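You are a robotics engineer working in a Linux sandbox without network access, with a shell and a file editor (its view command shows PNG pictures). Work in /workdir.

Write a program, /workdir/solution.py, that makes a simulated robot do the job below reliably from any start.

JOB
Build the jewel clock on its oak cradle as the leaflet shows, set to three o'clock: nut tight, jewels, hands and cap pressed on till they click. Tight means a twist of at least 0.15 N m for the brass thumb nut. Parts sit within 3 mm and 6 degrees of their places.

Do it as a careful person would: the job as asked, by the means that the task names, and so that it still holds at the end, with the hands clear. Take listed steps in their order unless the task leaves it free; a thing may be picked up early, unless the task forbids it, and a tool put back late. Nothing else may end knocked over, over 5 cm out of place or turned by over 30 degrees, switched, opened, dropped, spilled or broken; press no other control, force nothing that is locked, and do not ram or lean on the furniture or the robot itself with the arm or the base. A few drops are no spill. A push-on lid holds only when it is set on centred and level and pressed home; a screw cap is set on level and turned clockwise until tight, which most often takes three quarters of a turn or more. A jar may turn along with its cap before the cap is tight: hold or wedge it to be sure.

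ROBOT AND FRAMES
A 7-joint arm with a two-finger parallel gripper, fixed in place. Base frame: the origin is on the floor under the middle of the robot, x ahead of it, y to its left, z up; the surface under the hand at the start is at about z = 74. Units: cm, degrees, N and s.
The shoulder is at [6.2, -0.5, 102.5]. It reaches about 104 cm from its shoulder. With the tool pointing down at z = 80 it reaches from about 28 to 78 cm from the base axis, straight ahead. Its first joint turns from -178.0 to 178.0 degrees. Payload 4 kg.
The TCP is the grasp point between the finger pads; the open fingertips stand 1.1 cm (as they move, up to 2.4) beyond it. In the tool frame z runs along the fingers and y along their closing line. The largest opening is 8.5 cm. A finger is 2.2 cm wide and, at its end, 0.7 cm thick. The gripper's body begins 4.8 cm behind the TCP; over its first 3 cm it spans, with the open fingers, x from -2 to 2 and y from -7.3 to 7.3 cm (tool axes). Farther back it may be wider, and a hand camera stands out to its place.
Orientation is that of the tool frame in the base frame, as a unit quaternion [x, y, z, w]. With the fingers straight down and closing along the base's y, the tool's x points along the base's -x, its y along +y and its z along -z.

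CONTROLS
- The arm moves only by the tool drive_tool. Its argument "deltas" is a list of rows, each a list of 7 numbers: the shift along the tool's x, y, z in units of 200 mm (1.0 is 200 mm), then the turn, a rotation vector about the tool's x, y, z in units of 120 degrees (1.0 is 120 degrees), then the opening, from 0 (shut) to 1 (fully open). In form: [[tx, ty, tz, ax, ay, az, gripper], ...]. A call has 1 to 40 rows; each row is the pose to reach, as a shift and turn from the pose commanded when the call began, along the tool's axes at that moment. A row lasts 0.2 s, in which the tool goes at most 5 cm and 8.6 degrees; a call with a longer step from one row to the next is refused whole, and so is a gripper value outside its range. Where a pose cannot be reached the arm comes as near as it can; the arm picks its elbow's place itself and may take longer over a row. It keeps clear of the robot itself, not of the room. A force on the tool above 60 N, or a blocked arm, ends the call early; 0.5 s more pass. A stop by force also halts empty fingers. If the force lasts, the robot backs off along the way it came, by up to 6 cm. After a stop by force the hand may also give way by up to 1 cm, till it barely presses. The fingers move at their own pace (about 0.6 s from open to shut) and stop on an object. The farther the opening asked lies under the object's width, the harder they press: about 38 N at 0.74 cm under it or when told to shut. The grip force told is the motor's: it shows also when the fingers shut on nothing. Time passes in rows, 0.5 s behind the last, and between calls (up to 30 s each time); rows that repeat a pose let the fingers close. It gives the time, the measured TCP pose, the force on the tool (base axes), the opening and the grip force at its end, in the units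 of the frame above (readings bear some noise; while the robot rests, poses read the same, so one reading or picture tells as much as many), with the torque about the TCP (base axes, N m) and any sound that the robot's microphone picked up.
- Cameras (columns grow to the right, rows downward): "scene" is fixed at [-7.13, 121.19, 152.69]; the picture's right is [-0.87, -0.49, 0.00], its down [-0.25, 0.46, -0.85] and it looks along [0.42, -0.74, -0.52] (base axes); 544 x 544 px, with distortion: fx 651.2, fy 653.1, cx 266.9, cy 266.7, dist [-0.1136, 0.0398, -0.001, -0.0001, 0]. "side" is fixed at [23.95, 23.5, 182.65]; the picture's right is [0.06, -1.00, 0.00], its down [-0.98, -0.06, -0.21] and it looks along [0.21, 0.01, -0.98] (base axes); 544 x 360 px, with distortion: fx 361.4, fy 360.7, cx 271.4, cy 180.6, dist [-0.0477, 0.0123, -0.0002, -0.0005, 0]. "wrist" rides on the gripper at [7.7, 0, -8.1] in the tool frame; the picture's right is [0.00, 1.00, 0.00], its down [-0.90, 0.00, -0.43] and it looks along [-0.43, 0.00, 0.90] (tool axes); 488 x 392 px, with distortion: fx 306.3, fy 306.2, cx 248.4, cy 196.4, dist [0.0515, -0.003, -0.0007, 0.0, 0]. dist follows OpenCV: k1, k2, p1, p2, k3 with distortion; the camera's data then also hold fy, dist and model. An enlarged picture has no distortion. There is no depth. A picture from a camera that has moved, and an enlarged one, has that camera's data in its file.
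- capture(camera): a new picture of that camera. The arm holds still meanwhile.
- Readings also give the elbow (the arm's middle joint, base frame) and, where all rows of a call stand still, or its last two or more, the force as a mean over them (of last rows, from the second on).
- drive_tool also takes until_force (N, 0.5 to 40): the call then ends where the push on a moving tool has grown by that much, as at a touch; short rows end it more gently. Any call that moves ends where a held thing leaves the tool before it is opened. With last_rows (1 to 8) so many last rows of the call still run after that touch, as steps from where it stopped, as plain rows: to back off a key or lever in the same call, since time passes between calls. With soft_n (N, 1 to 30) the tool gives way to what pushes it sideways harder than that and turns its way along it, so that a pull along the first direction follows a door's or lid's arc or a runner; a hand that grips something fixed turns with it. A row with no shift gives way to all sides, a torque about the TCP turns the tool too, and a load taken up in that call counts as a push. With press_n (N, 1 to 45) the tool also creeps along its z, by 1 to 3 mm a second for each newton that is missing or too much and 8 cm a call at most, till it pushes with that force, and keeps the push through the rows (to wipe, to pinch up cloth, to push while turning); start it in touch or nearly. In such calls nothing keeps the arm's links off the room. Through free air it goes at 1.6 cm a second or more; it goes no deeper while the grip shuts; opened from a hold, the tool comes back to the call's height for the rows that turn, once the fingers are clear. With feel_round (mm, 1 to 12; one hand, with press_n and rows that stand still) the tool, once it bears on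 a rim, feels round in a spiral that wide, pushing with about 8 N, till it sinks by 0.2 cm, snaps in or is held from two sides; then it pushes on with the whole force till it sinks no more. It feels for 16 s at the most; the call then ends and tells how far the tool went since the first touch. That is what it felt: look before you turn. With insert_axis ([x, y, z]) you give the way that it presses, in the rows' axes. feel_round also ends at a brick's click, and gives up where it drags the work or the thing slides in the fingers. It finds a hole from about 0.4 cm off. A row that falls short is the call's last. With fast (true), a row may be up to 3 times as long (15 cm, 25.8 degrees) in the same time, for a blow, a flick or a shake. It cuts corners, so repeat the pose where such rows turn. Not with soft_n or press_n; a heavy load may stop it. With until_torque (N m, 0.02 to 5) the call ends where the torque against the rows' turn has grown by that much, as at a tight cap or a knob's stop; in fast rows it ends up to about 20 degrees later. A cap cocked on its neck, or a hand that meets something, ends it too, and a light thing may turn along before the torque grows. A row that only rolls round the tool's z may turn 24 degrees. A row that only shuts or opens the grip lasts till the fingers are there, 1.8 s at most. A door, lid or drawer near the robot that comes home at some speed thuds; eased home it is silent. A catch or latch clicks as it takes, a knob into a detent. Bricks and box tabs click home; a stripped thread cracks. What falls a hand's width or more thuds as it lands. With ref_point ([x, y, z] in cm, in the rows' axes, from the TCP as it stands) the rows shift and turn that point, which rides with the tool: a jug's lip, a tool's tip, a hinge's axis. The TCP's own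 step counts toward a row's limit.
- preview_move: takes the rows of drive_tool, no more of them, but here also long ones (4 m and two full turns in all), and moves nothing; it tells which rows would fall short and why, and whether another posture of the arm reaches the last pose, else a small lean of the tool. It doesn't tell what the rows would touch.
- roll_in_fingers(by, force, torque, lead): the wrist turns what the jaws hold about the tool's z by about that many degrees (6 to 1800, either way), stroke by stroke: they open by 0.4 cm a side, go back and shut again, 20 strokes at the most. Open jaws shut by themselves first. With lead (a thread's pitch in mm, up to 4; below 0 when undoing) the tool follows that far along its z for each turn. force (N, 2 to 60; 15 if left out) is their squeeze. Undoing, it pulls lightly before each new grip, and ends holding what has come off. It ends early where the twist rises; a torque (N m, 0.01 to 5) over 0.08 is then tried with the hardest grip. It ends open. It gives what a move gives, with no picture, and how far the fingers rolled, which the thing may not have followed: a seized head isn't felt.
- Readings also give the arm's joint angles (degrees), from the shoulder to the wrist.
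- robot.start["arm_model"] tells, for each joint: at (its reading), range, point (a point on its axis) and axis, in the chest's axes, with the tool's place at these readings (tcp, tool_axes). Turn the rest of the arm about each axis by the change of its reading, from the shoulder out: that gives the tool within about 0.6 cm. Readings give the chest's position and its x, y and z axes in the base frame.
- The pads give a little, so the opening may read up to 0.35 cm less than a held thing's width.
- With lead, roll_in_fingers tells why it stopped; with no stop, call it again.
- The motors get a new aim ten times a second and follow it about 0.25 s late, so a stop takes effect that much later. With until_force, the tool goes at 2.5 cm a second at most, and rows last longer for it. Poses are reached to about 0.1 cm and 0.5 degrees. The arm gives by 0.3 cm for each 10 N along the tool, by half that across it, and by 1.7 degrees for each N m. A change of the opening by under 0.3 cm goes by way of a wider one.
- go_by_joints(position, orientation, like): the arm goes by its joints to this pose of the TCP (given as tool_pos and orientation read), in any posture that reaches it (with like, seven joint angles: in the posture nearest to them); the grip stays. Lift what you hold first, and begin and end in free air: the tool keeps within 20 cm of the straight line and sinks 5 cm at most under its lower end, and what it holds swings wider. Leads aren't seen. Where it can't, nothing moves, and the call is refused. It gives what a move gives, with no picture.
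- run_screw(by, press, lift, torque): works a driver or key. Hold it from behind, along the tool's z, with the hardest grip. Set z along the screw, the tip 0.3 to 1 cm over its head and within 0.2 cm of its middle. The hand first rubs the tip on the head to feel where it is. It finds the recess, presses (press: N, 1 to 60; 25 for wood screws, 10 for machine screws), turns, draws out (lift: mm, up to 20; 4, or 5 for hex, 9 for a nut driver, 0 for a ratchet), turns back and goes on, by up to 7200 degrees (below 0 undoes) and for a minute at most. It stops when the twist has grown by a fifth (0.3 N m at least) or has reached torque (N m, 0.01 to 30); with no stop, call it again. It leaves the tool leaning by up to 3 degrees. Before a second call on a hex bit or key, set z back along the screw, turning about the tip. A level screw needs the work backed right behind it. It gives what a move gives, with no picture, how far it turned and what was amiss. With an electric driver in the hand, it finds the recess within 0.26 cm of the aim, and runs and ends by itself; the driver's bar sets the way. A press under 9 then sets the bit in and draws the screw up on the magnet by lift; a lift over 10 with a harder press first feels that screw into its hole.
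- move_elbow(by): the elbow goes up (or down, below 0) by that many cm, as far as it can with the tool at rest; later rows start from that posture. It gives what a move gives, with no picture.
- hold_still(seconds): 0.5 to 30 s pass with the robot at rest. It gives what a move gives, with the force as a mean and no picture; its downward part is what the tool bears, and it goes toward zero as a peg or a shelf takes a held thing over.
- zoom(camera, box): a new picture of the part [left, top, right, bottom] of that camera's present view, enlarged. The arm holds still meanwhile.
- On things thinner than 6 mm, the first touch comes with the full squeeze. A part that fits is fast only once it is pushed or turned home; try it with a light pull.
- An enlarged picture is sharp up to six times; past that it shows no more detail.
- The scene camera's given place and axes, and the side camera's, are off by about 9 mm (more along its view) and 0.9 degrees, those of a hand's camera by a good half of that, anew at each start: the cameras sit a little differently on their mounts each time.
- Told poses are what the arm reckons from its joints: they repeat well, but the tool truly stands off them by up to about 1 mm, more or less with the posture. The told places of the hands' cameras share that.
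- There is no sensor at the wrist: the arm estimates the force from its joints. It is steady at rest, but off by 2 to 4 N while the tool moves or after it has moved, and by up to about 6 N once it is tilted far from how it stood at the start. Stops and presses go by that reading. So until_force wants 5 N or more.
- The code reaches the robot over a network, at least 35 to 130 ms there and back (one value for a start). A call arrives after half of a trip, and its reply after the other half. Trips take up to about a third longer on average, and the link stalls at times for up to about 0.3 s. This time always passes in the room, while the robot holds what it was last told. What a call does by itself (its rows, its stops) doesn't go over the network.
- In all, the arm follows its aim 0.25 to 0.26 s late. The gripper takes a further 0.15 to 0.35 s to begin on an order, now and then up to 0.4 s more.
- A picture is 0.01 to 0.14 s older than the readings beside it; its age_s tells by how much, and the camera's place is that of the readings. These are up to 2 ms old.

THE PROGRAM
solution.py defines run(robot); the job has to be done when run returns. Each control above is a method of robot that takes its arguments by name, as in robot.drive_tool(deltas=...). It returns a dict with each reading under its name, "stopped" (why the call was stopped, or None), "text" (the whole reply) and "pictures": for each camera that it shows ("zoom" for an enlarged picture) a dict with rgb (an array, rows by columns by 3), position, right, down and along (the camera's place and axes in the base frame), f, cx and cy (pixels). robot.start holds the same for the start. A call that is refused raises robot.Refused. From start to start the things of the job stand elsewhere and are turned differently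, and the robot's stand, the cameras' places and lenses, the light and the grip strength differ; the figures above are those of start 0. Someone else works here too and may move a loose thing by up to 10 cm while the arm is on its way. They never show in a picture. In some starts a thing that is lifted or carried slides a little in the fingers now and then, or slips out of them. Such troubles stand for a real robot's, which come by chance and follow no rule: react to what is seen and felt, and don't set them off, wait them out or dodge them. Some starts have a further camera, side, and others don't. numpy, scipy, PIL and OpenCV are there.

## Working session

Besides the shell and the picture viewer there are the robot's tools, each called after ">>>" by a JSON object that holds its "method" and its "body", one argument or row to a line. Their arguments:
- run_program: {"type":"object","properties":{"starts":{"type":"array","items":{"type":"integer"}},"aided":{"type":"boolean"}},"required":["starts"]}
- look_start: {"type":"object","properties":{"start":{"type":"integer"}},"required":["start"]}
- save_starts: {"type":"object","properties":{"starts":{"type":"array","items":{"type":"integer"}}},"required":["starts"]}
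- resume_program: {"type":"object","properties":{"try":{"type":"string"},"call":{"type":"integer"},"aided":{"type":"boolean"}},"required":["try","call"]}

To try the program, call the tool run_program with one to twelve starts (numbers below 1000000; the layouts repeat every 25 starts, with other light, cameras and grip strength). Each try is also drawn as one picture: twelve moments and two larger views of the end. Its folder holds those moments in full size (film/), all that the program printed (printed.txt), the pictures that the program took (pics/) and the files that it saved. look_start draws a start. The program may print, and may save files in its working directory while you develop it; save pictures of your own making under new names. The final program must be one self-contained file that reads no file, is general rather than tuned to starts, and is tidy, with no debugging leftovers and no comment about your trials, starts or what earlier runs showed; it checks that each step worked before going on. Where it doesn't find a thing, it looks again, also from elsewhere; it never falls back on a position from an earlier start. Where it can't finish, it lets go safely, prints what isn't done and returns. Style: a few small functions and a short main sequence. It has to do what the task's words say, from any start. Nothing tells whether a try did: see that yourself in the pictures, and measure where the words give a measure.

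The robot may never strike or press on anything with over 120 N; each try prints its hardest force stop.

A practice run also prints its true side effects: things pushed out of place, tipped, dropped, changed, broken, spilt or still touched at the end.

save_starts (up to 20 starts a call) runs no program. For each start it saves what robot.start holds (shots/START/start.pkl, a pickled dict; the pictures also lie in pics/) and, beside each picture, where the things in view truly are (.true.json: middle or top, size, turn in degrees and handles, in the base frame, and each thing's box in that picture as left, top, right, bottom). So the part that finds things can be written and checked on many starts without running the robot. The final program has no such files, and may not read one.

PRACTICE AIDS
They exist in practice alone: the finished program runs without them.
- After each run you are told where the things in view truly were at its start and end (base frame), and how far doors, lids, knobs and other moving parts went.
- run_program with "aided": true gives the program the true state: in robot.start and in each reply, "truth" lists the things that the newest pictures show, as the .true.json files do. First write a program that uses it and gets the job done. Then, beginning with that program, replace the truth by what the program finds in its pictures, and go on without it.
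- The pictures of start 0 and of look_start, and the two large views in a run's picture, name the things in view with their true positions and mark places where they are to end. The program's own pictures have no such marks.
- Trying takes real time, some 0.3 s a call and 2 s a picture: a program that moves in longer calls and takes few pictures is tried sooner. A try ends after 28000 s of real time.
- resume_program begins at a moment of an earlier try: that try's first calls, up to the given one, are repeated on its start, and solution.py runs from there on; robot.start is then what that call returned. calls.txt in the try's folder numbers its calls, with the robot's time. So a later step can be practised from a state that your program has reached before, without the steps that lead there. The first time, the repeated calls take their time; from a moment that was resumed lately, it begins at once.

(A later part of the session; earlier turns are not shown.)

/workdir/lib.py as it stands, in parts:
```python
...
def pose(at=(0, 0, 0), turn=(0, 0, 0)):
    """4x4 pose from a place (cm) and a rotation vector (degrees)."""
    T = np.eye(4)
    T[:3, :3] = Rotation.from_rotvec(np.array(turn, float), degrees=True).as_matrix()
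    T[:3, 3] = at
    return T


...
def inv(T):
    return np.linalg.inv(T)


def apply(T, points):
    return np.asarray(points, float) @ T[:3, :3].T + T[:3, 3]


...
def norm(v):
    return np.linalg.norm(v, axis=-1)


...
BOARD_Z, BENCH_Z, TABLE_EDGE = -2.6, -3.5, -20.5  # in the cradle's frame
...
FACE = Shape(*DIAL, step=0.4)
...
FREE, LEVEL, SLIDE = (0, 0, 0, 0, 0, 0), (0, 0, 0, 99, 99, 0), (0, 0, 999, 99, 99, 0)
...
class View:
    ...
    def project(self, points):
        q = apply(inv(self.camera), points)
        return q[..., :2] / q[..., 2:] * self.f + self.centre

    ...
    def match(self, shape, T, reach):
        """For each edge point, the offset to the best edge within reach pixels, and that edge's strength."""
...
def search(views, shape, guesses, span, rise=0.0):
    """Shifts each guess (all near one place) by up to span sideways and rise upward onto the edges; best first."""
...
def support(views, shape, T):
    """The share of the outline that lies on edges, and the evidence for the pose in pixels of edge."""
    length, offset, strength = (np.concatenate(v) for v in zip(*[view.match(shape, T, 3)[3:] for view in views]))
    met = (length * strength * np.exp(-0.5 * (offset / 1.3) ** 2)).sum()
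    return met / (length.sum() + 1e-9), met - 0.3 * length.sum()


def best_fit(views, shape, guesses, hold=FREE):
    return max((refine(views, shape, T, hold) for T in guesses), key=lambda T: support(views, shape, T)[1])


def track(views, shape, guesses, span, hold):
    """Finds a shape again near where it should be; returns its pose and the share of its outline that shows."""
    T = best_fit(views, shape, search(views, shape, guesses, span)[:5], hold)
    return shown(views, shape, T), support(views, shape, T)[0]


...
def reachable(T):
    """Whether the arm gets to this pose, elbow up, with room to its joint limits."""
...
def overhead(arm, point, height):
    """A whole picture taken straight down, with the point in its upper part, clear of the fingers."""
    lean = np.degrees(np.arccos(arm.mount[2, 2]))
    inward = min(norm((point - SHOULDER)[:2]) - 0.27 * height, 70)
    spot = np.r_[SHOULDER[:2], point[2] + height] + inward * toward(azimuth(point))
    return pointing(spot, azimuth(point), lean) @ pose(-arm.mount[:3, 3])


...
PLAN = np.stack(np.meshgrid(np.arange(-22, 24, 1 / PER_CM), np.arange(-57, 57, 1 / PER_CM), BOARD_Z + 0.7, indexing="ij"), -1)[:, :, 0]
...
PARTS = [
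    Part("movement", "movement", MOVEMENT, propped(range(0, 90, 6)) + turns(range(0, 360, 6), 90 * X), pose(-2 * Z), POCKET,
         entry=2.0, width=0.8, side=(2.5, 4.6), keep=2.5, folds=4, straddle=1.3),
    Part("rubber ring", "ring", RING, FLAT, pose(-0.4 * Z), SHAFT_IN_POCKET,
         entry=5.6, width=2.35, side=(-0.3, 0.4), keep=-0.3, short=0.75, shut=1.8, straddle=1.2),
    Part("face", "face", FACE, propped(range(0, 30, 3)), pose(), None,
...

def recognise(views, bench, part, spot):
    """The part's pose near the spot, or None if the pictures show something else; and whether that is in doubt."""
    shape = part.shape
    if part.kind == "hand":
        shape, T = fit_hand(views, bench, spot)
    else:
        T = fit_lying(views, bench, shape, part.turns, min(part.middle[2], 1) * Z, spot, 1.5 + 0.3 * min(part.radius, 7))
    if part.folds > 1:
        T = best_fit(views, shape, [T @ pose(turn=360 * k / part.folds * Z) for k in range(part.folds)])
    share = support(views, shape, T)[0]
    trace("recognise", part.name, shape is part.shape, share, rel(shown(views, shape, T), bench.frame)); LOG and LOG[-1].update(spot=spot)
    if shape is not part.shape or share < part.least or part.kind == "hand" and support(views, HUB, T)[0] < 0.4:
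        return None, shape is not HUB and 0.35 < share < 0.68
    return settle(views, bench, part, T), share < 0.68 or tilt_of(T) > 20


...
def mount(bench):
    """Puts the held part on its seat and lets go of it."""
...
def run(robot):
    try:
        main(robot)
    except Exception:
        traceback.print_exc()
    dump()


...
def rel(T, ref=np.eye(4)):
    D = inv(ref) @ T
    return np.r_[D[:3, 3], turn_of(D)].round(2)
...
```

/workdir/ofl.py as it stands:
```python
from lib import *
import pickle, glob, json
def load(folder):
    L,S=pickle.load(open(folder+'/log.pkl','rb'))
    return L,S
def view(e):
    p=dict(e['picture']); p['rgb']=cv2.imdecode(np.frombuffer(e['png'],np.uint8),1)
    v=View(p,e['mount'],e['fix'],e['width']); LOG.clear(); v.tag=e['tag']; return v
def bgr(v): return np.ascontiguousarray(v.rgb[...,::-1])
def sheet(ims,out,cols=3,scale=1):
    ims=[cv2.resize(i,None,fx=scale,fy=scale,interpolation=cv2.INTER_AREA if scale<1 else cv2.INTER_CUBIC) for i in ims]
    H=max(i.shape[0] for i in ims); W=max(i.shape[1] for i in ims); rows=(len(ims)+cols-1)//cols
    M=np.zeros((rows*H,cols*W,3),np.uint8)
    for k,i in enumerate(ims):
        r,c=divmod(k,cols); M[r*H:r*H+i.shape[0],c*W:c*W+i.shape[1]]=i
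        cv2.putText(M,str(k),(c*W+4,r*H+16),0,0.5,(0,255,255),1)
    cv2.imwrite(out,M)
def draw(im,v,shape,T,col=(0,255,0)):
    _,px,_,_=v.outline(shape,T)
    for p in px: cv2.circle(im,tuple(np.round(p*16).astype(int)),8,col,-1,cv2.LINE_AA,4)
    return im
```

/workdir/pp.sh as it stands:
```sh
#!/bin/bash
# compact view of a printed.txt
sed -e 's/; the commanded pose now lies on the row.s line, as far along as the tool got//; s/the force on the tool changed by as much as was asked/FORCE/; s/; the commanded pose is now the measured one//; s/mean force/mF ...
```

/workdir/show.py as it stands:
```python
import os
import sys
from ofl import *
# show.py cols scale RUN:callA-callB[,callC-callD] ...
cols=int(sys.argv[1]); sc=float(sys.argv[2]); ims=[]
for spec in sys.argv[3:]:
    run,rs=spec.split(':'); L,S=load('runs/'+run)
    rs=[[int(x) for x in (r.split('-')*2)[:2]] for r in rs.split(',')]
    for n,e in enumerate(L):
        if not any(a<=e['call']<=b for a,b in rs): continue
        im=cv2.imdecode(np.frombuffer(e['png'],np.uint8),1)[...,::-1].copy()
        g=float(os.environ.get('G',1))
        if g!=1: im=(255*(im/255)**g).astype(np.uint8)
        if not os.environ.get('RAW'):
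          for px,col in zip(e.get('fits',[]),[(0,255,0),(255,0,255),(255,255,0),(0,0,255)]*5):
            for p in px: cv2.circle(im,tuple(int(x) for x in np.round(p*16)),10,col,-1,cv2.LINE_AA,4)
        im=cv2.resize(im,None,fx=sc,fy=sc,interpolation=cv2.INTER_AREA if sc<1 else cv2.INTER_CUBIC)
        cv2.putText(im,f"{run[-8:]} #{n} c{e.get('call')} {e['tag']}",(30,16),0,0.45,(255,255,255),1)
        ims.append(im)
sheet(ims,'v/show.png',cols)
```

View /workdir/v/show.png

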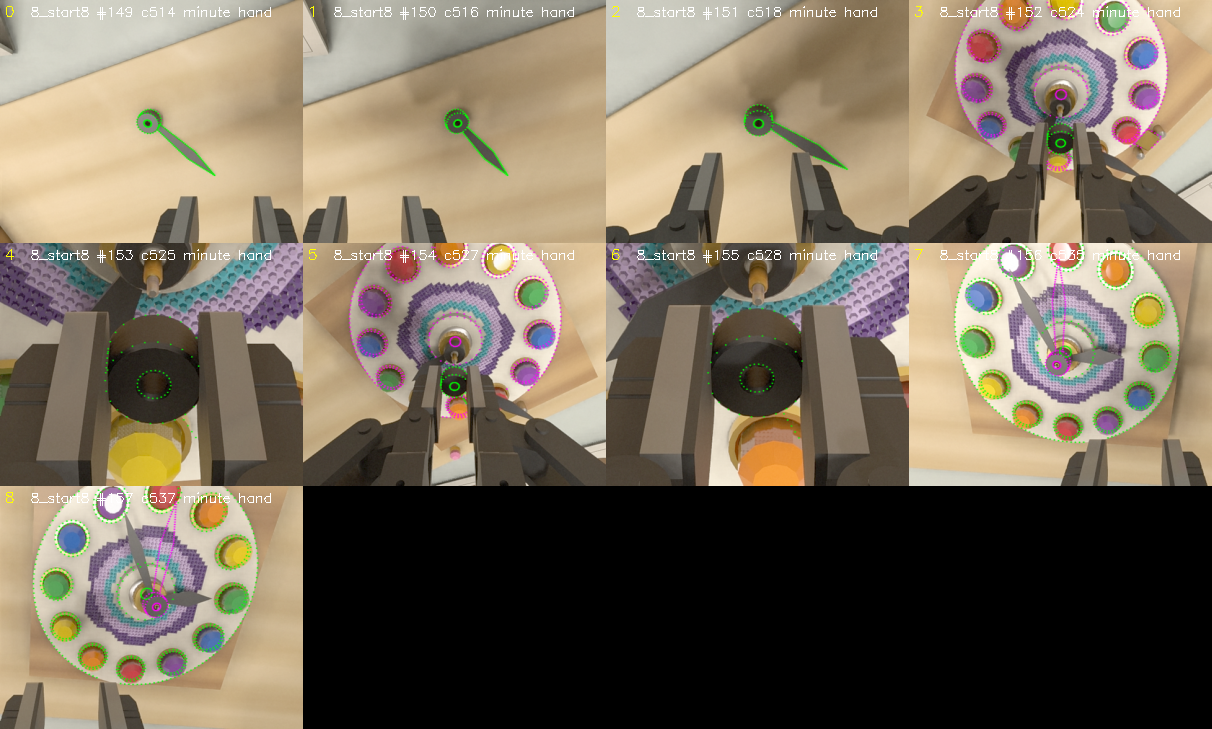

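```bash
cd /workdir && cat > hv.py <<'EOF'
# independent check of the hands in the last two pictures of a run
import sys
from ofl import *
from multiprocessing import Pool
def job(run):
    L,S=load(run); ck=S['ck']; b=ck[max(ck)]['bench']
    es=[e for e in L if e['tag']=='review'][-2:]
    if len(es)<2: return run+' no review',[]
    vs=[view(e) for e in es]
    C=track(vs,FACE,[b['clock']],0.5,SLIDE)[0]; out=run[5:]; ims=[(255*(bgr(v)/255)**0.7).astype(np.uint8) for v in vs]
    for part in PARTS[::-1][:3]:
        seat=C@part.seat
        T=best_fit(vs,part.shape,search(vs,part.shape,[seat@pose(turn=a*Z) for a in range(0,360 if part.folds else 1,2)],0.3,0.3)[:5],LEVEL)
        r=rel(T,seat); out+=f' | {part.name} {support(vs,part.shape,T)[0]:.2f} xy {norm(r[:2]):.2f} z {r[2]:.2f}'+(f' yaw {r[5]:.1f}' if part.folds else '')
        draw(ims[0],vs[0],part.shape,seat)
        for v in vs: v.covers.append((part.shape,T))
    cv2.putText(ims[0],run[5:],(30,16),0,0.6,(255,255,255),2)
    return out,ims[:1]
runs=[r for a in sys.argv[1:] for r in sorted(glob.glob(f'runs/{a}*'))]
with Pool(2) as P: R=P.map(job,runs)
for o,_ in R: print(o)
sheet([i for _,ims in R for i in ims],'v/show.png',4,0.6)
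EOF
python3 hv.py 017 018
```

```text
runs/017_start0 no review
runs/017_start10 no review
runs/017_start4 no review
runs/017_start9 no review
018_start1 | cap 0.78 xy 0.12 z 0.05 | minute hand 0.78 xy 0.14 z 0.03 yaw -0.1 | hour hand 0.75 xy 0.14 z 0.03 yaw -0.4
runs/018_start2 no review
018_start3 | cap 0.70 xy 0.04 z -0.02 | minute hand 0.75 xy 0.02 z -0.02 yaw 0.2 | hour hand 0.74 xy 0.02 z -0.04 yaw 0.6
018_start4 | cap 0.81 xy 0.04 z -0.00 | minute hand 0.78 xy 0.05 z 0.02 yaw -0.2 | hour hand 0.77 xy 0.05 z -0.01 yaw -0.2
018_start5 | cap 0.79 xy 0.04 z 0.05 | minute hand 0.77 xy 0.04 z 0.07 yaw 0.1 | hour hand 0.75 xy 0.05 z 0.03 yaw -1.3
runs/018_start6 no review
018_start7 | cap 0.77 xy 0.09 z 0.03 | minute hand 0.77 xy 0.12 z 0.01 yaw 0.2 | hour hand 0.75 xy 0.12 z 0.01 yaw -1.9
018_start8 | cap 0.77 xy 0.08 z 0.10 | minute hand 0.75 xy 0.07 z 0.10 yaw 27.6 | hour hand 0.73 xy 0.06 z 0.11 yaw 5.7
```

View /workdir/v/show.png

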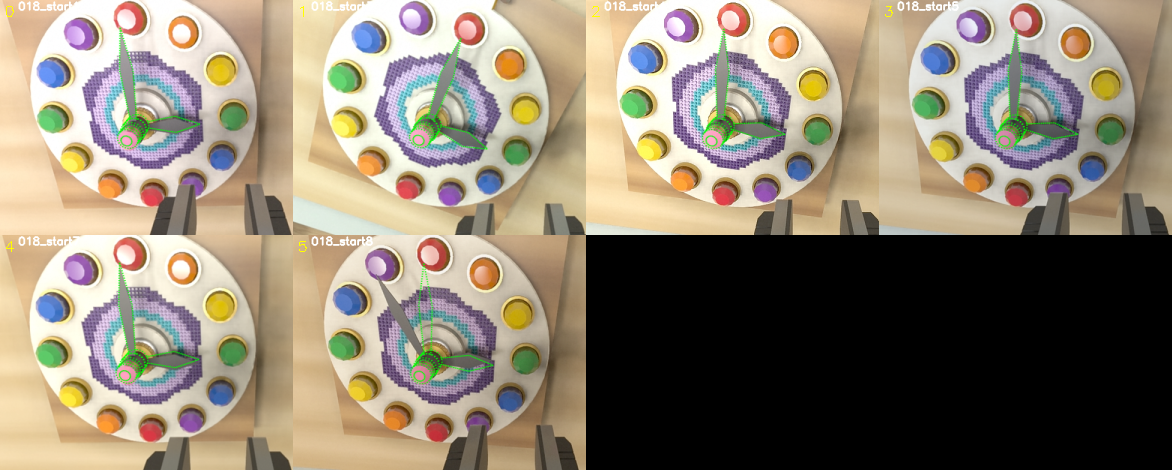

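```bash
cd /workdir; G=0.5 python3 show.py 4 0.62 018_start8:495-502 017_start9:586-593
```

```text
(no output)
```

View /workdir/v/show.png

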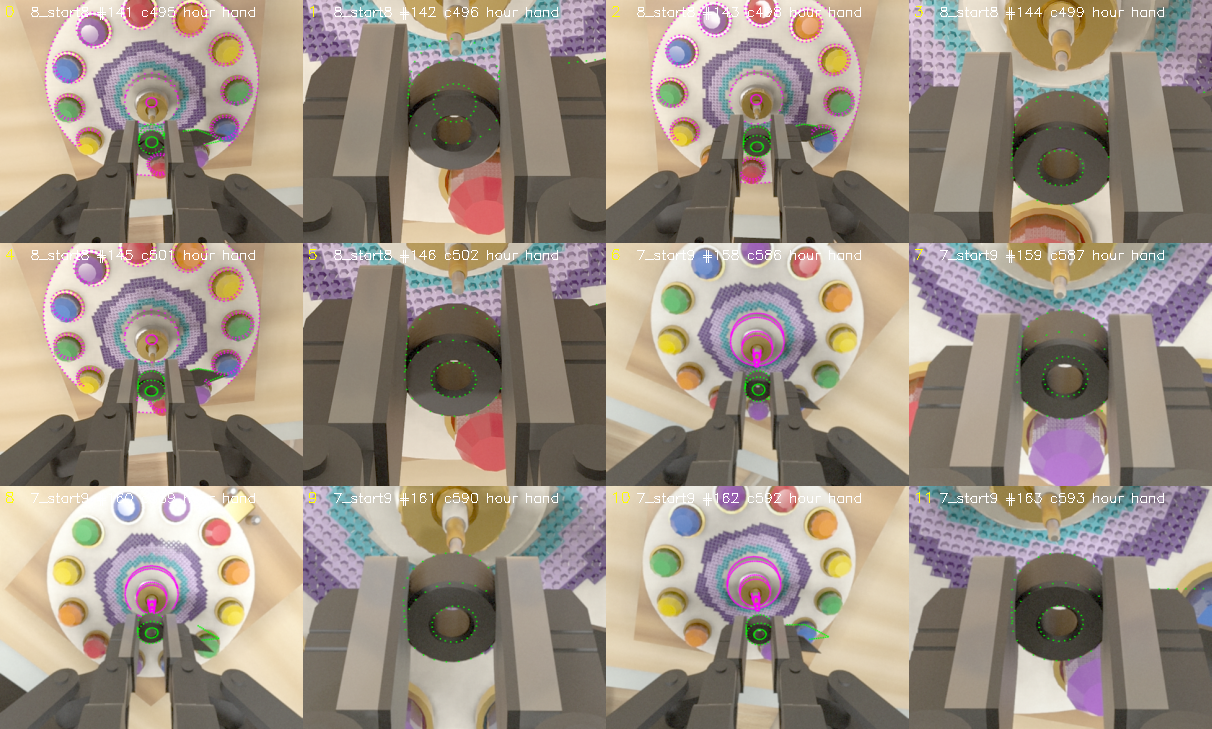

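```bash
cd /workdir && for r in 018_start1 018_start2 018_start4 018_start6; do echo "-- $r"; ./pp.sh $r '^$' 110 | grep -E "recognise" | awk '{s=0; for(i=1;i<=NF;i++) if($i=="True"||$i=="False") s=$(i+1); if (s<0.7) print}' | head -44; done | cut -c1-100 | awk '{k=$0; sub(/^\[[0-9]+\] /,"",k); print k}' | sed 's/recognise //' | paste - - | column -t -s$'\t' | cut -c1-170
```

```text
bash: column: command not found
```

```bash
cd /workdir && for r in 018_start1 018_start2 018_start4; do echo "-- $r"; ./pp.sh $r '^$' 110 | grep -E "recognise" | python3 -c "
import sys,re
for l in sys.stdin:
    m=re.match(r'\[(\d+)\] recognise (.*) (True|False) ([\d.]+) (.*)',l); v=[float(x) for x in re.findall(r'-?[\d.]+',m[5])]
    if float(m[4])<0.72: print(m[1],m[2].replace(' jewel at',''),m[4],[round(x,1) for x in v[:3]],[round(x) for x in v[3:5]],end=' ; ')
print()"; done | cut -c1-3000
```

```text
-- 018_start1
375 red 6 0.63 [4.8, -22.0, -2.5] [1, 2] ; 380 red 6 0.65 [4.8, -21.9, -2.6] [0, 0] ; 427 yellow 8 0.53 [-3.4, 6.2, 0.9] [-179, 3] ; 432 yellow 8 0.5 [-3.4, 6.2, 1.0] [-179, 4] ; 439 yellow 8 0.25 [3.1, -1.0, 0.4] [-66, 72] ; 548 yellow 8 0.71 [-8.0, 16.1, -2.5] [0, 0] ; 842 yellow 8 0.57 [-2.9, 6.4, 1.1] [-180, 2] ; 847 yellow 8 0.5 [-2.9, 6.4, 1.0] [180, 1] ; 882 red 12 0.48 [7.7, -0.1, 1.0] [180, 0] ; 887 red 12 0.42 [7.7, -0.0, 0.9] [179, -1] ; 933 blue 10 0.64 [-16.9, -20.2, -2.5] [-128, 6] ; 1013 minute hand 0.39 [-19.0, -7.9, -0.5] [-113, 3] ; 
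-- 018_start2
126 nut 0.32 [-8.9, -16.3, -2.1] [-4, 21] ; 133 nut 0.24 [10.3, 8.3, -1.2] [1, 95] ; 140 nut 0.25 [9.9, -9.5, -2.5] [-72, 61] ; 147 nut 0.33 [15.2, -11.8, -1.9] [0, 90] ; 154 nut 0.17 [-9.7, 8.7, -1.7] [-101, 41] ; 162 nut 0.28 [10.0, -9.5, -2.5] [-69, 69] ; 184 nut 0.48 [3.7, -6.2, 0.6] [0, -2] ; 189 nut 0.43 [3.6, -6.2, 0.4] [0, -3] ; 239 nut 0.46 [3.7, -6.2, 0.5] [0, -1] ; 244 nut 0.4 [3.6, -6.2, 0.4] [0, -1] ; 262 nut 0.46 [3.7, -6.2, 0.6] [0, -2] ; 267 nut 0.41 [3.6, -6.2, 0.4] [-2, 0] ; 285 nut 0.47 [3.7, -6.2, 0.5] [0, -1] ; 290 nut 0.43 [3.7, -6.2, 0.4] [0, -1] ; 308 nut 0.44 [3.7, -6.2, 0.5] [0, -1] ; 313 nut 0.41 [3.6, -6.2, 0.4] [0, -1] ; 331 nut 0.47 [3.7, -6.2, 0.6] [-3, -2] ; 338 nut 0.42 [3.6, -6.2, 0.4] [0, 0] ; 356 nut 0.47 [3.7, -6.2, 0.6] [0, -2] ; 361 nut 0.43 [3.6, -6.2, 0.4] [0, 0] ; 380 nut 0.47 [3.7, -6.2, 0.6] [0, -2] ; 385 nut 0.44 [3.6, -6.2, 0.3] [0, 0] ; 403 nut 0.45 [3.7, -6.2, 0.6] [0, -2] ; 408 nut 0.4 [3.6, -6.2, 0.4] [0, -1] ; 415 nut 0.31 [10.2, 0.4, -0.0] [30, 2] ; 422 nut 0.25 [9.8, -9.5, -2.5] [-66, 72] ; 429 nut 0.27 [2.4, -8.8, -0.3] [56, 77] ; 436 nut 0.32 [10.7, -0.1, -0.2] [-119, 18] ; 443 nut 0.33 [16.0, -12.0, -2.3] [-127, 1] ; 463 nut 0.53 [1.9, -2.9, 0.2] [-1, 90] ; 468 nut 0.48 [1.8, -3.5, 0.1] [-24, 17] ; 506 nut 0.46 [3.8, -6.2, 0.6] [3, -3] ; 511 nut 0.41 [3.7, -6.2, 0.4] [-2, -1] ; 545 nut 0.47 [3.8, -6.2, 0.6] [0, -2] ; 550 nut 0.45 [3.7, -6.2, 0.4] [0, -3] ; 568 nut 0.45 [3.7, -6.2, 0.5] [1, -1] ; 573 nut 0.42 [3.6, -6.2, 0.3] [0, -1] ; 
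-- 018_start4
134 nut 0.71 [-4.8, 55.5, -3.6] [4, -2] ; 379 green 9 0.71 [3.3, -28.9, -2.6] [0, 0] ; 414 purple 11 0.6 [-17.1, -34.1, -3.5] [-1, -1] ; 419 purple 11 0.54 [-17.1, -34.1, -3.5] [0, 0] ; 439 purple 11 0.41 [6.3, 3.5, 1.0] [-177, -2] ; 444 purple 11 0.38 [6.2, 3.5, -0.4] [-1, 1] ; 451 purple 11 0.52 [4.4, 1.1, 0.8] [102, 45] ; 456 purple 11 0.49 [4.3, 0.9, 0.8] [102, 42] ; 463 purple 11 0.53 [3.6, 0.9, 1.6] [30, 87] ; 468 purple 11 0.46 [3.7, 0.6, 1.0] [-180, 1] ; 475 purple 11 0.47 [2.6, -3.0, 1.8] [-179, -11] ; 480 purple 11 0.48 [2.0, -3.3, 0.5] [-34, 85] ; 487 purple 11 0.52 [2.6, 3.0, 1.9] [178, 2] ; 492 purple 11 0.49 [2.1, 3.0, -0.6] [-1, -1] ; 499 purple 11 0.52 [-1.2, -3.5, 1.4] [179, 0] ; 504 purple 11 0.45 [-1.6, -3.5, 1.2] [-179, 0] ; 524 purple 11 0.44 [6.2, 3.5, -0.5] [-1, 3] ; 529 purple 11 0.38 [6.3, 3.6, 0.9] [178, 1] ; 536 purple 11 0.48 [3.7, 0.8, 2.2] [40, 87] ; 541 purple 11 0.48 [4.0, -0.2, 0.2] [0, -1] ; 548 purple 11 0.54 [1.4, 4.0, 0.6] [36, 86] ; 553 purple 11 0.49 [2.3, 2.8, 1.1] [-179, -1] ; 560 purple 11 0.48 [2.4, -2.9, 0.0] [1, 0] ; 565 purple 11 0.47 [2.7, -2.8, 0.7] [101, 38] ; 572 purple 11 0.51 [-1.6, 3.5, 0.9] [6, 90] ; 577 purple 11 0.43 [-1.4, 3.3, 1.4] [-179, 7] ; 584 purple 11 0.5 [-0.7, -3.5, 0.9] [124, -3] ; 589 purple 11 0.48 [-1.9, -3.5, 0.8] [2, 89] ; 635 hour hand 0.63 [-6.4, -41.1, -2.6] [-92, 0] ; 640 hour hand 0.61 [-6.4, -41.1, -2.6] [-91, -1] ; 672 minute hand 0.12 [5.5, -15.5, -3.0] [-31, 84] ; 679 minute hand 0.65 [-5.0, -40.0, -3.6] [90, 4] ; 684 minute hand 0.65 [-6.4, -41.1, -2.6] [-91, -1] ; 770 cap 0.64 [-0.4, -25.2, -2.6] [-1, -2] ; 779 cap 0.56 [-0.4, -25.2, -2.5] [-1, 0] ; 
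```

```bash
cd /workdir && cat > t17.py <<'EOF'
from ofl import *
import sys
sets={'old':[(8, 0), (8, 32), (-11, 32), (-11, 0), (-11, -32), (8, -32)],
 'a':[(8, 0), (8, 32), (-11, 38), (-14, 13), (-14,-13), (-11, -36), (8, -32)],
 'b':[(8, 0), (8, 32), (-8, 46), (-16, 26), (-16, 6), (-16,-14), (-14, -36), (8, -32)],
 'c':[(8, 0), (8, 34), (-14, 46), (-17, 22), (-17,0), (-17,-20), (-14, -40), (8, -32)],
 'd':[(8, -16), (8, 16), (4,42), (-16, 42), (-18, 16), (-18,-10), (-16, -34), (4, -40)]}
x,y=PLAN[...,0],PLAN[...,1]
OPEN=(x > TABLE_EDGE) & ((x < 19) | (abs(y) > 25)) & ((y < 42) | (x < 0)) &(y>-50)
for name,spots in sets.items():
    res=[]; ims=[]
    for path in sorted(glob.glob('cache/01[78]*.pkl')):
        F,es,_=pickle.load(open(path,'rb')); v=view(es[0])
        class A: mount=es[0]['mount']
        good=0; seen_=0; ok=''
        for s in spots:
            T=overhead(A,apply(F,(*s,BOARD_Z)),42); v.tool=T; v.camera=T@A.mount@es[0]['fix']; ok+='' if reachable(T) else 'X'
            P=apply(F,PLAN); pixels=v.project(P); fr=v.project(apply(T,[1.3,4,1.3]))[1]
            seen=(pixels > 8).all(-1) & (pixels < (v.size[0] - 8, fr - 8)).all(-1)
            off=np.degrees(np.arctan2(norm((P-v.camera[:3,3])[...,:2]),42))
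            good=good+(seen&(off>16)); seen_=seen_+seen
        res.append(f'{100*(good[OPEN]==0).mean():.1f}/{100*(seen_[OPEN]==0).mean():.1f}{ok}')
    print(name,*res)
EOF
python3 t17.py
```

```text
old 11.3/3.8 9.4/2.4 9.1/2.7 8.1/2.1 11.8/3.4 11.3/3.5 9.6/3.2 9.0/2.7 11.2/3.4 11.5/3.4 12.3/3.5 10.8/2.9
a 6.4/3.3 2.9/2.4 4.4/2.7 3.3/2.1 4.6/3.4 4.7/3.5 4.1/2.8 4.3/2.7 5.7/3.4 4.8/2.8 4.2/3.5 4.2/2.9
b 4.9/2.6 4.1/2.4 4.5/2.4 3.8/2.0 5.4/3.4 4.8/3.5 3.4/1.9 4.5/2.4 6.2/3.3 3.6/2.1 5.5/3.5 5.1/2.7
c 4.6/2.8 2.4/2.2 3.2/2.4 2.4/1.9 3.7/3.1 3.8/3.2 4.3/2.5 3.2/2.4 4.6/3.0 5.1/2.6 3.4/3.2 3.2/2.6
d 3.0/1.8 1.9/1.8 2.0/1.9 1.7/1.6 2.3/2.2 2.7/2.5 2.0/1.7 2.0/1.9 3.2/2.6 3.3/2.1 2.8/2.5 2.1/2.0
```

```bash
cd /workdir && cat >> t17.py <<'EOF'
ims=[]
for path in sorted(glob.glob('cache/018*.pkl'))[:4]:
    F,es,_=pickle.load(open(path,'rb')); v=view(es[0]); good=0; seen_=0
    for s in sets['d']:
        T=overhead(A,apply(F,(*s,BOARD_Z)),42); v.tool=T; v.camera=T@A.mount@es[0]['fix']
        P=apply(F,PLAN); pixels=v.project(P); fr=v.project(apply(T,[1.3,4,1.3]))[1]
        seen=(pixels > 8).all(-1) & (pixels < (v.size[0] - 8, fr - 8)).all(-1)
        good=good+(seen&(np.degrees(np.arctan2(norm((P-v.camera[:3,3])[...,:2]),42))>16))
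    im=cv2.applyColorMap((good*50).astype(np.uint8),cv2.COLORMAP_JET); im[~OPEN]//=3
    for p2 in glob.glob('cache/0*.pkl'):
        F2,_,tr=pickle.load(open(p2,'rb'))
        for t in tr:
            p=apply(inv(F2),t['centre']); cv2.circle(im,(int((p[1]+57)*6),int((p[0]+22)*6)),2,(255,255,255),-1)
    ims.append(im)
sheet(ims,'v/show.png',2,0.8)
EOF
python3 t17.py >/dev/null
```

```text
(no output)
```

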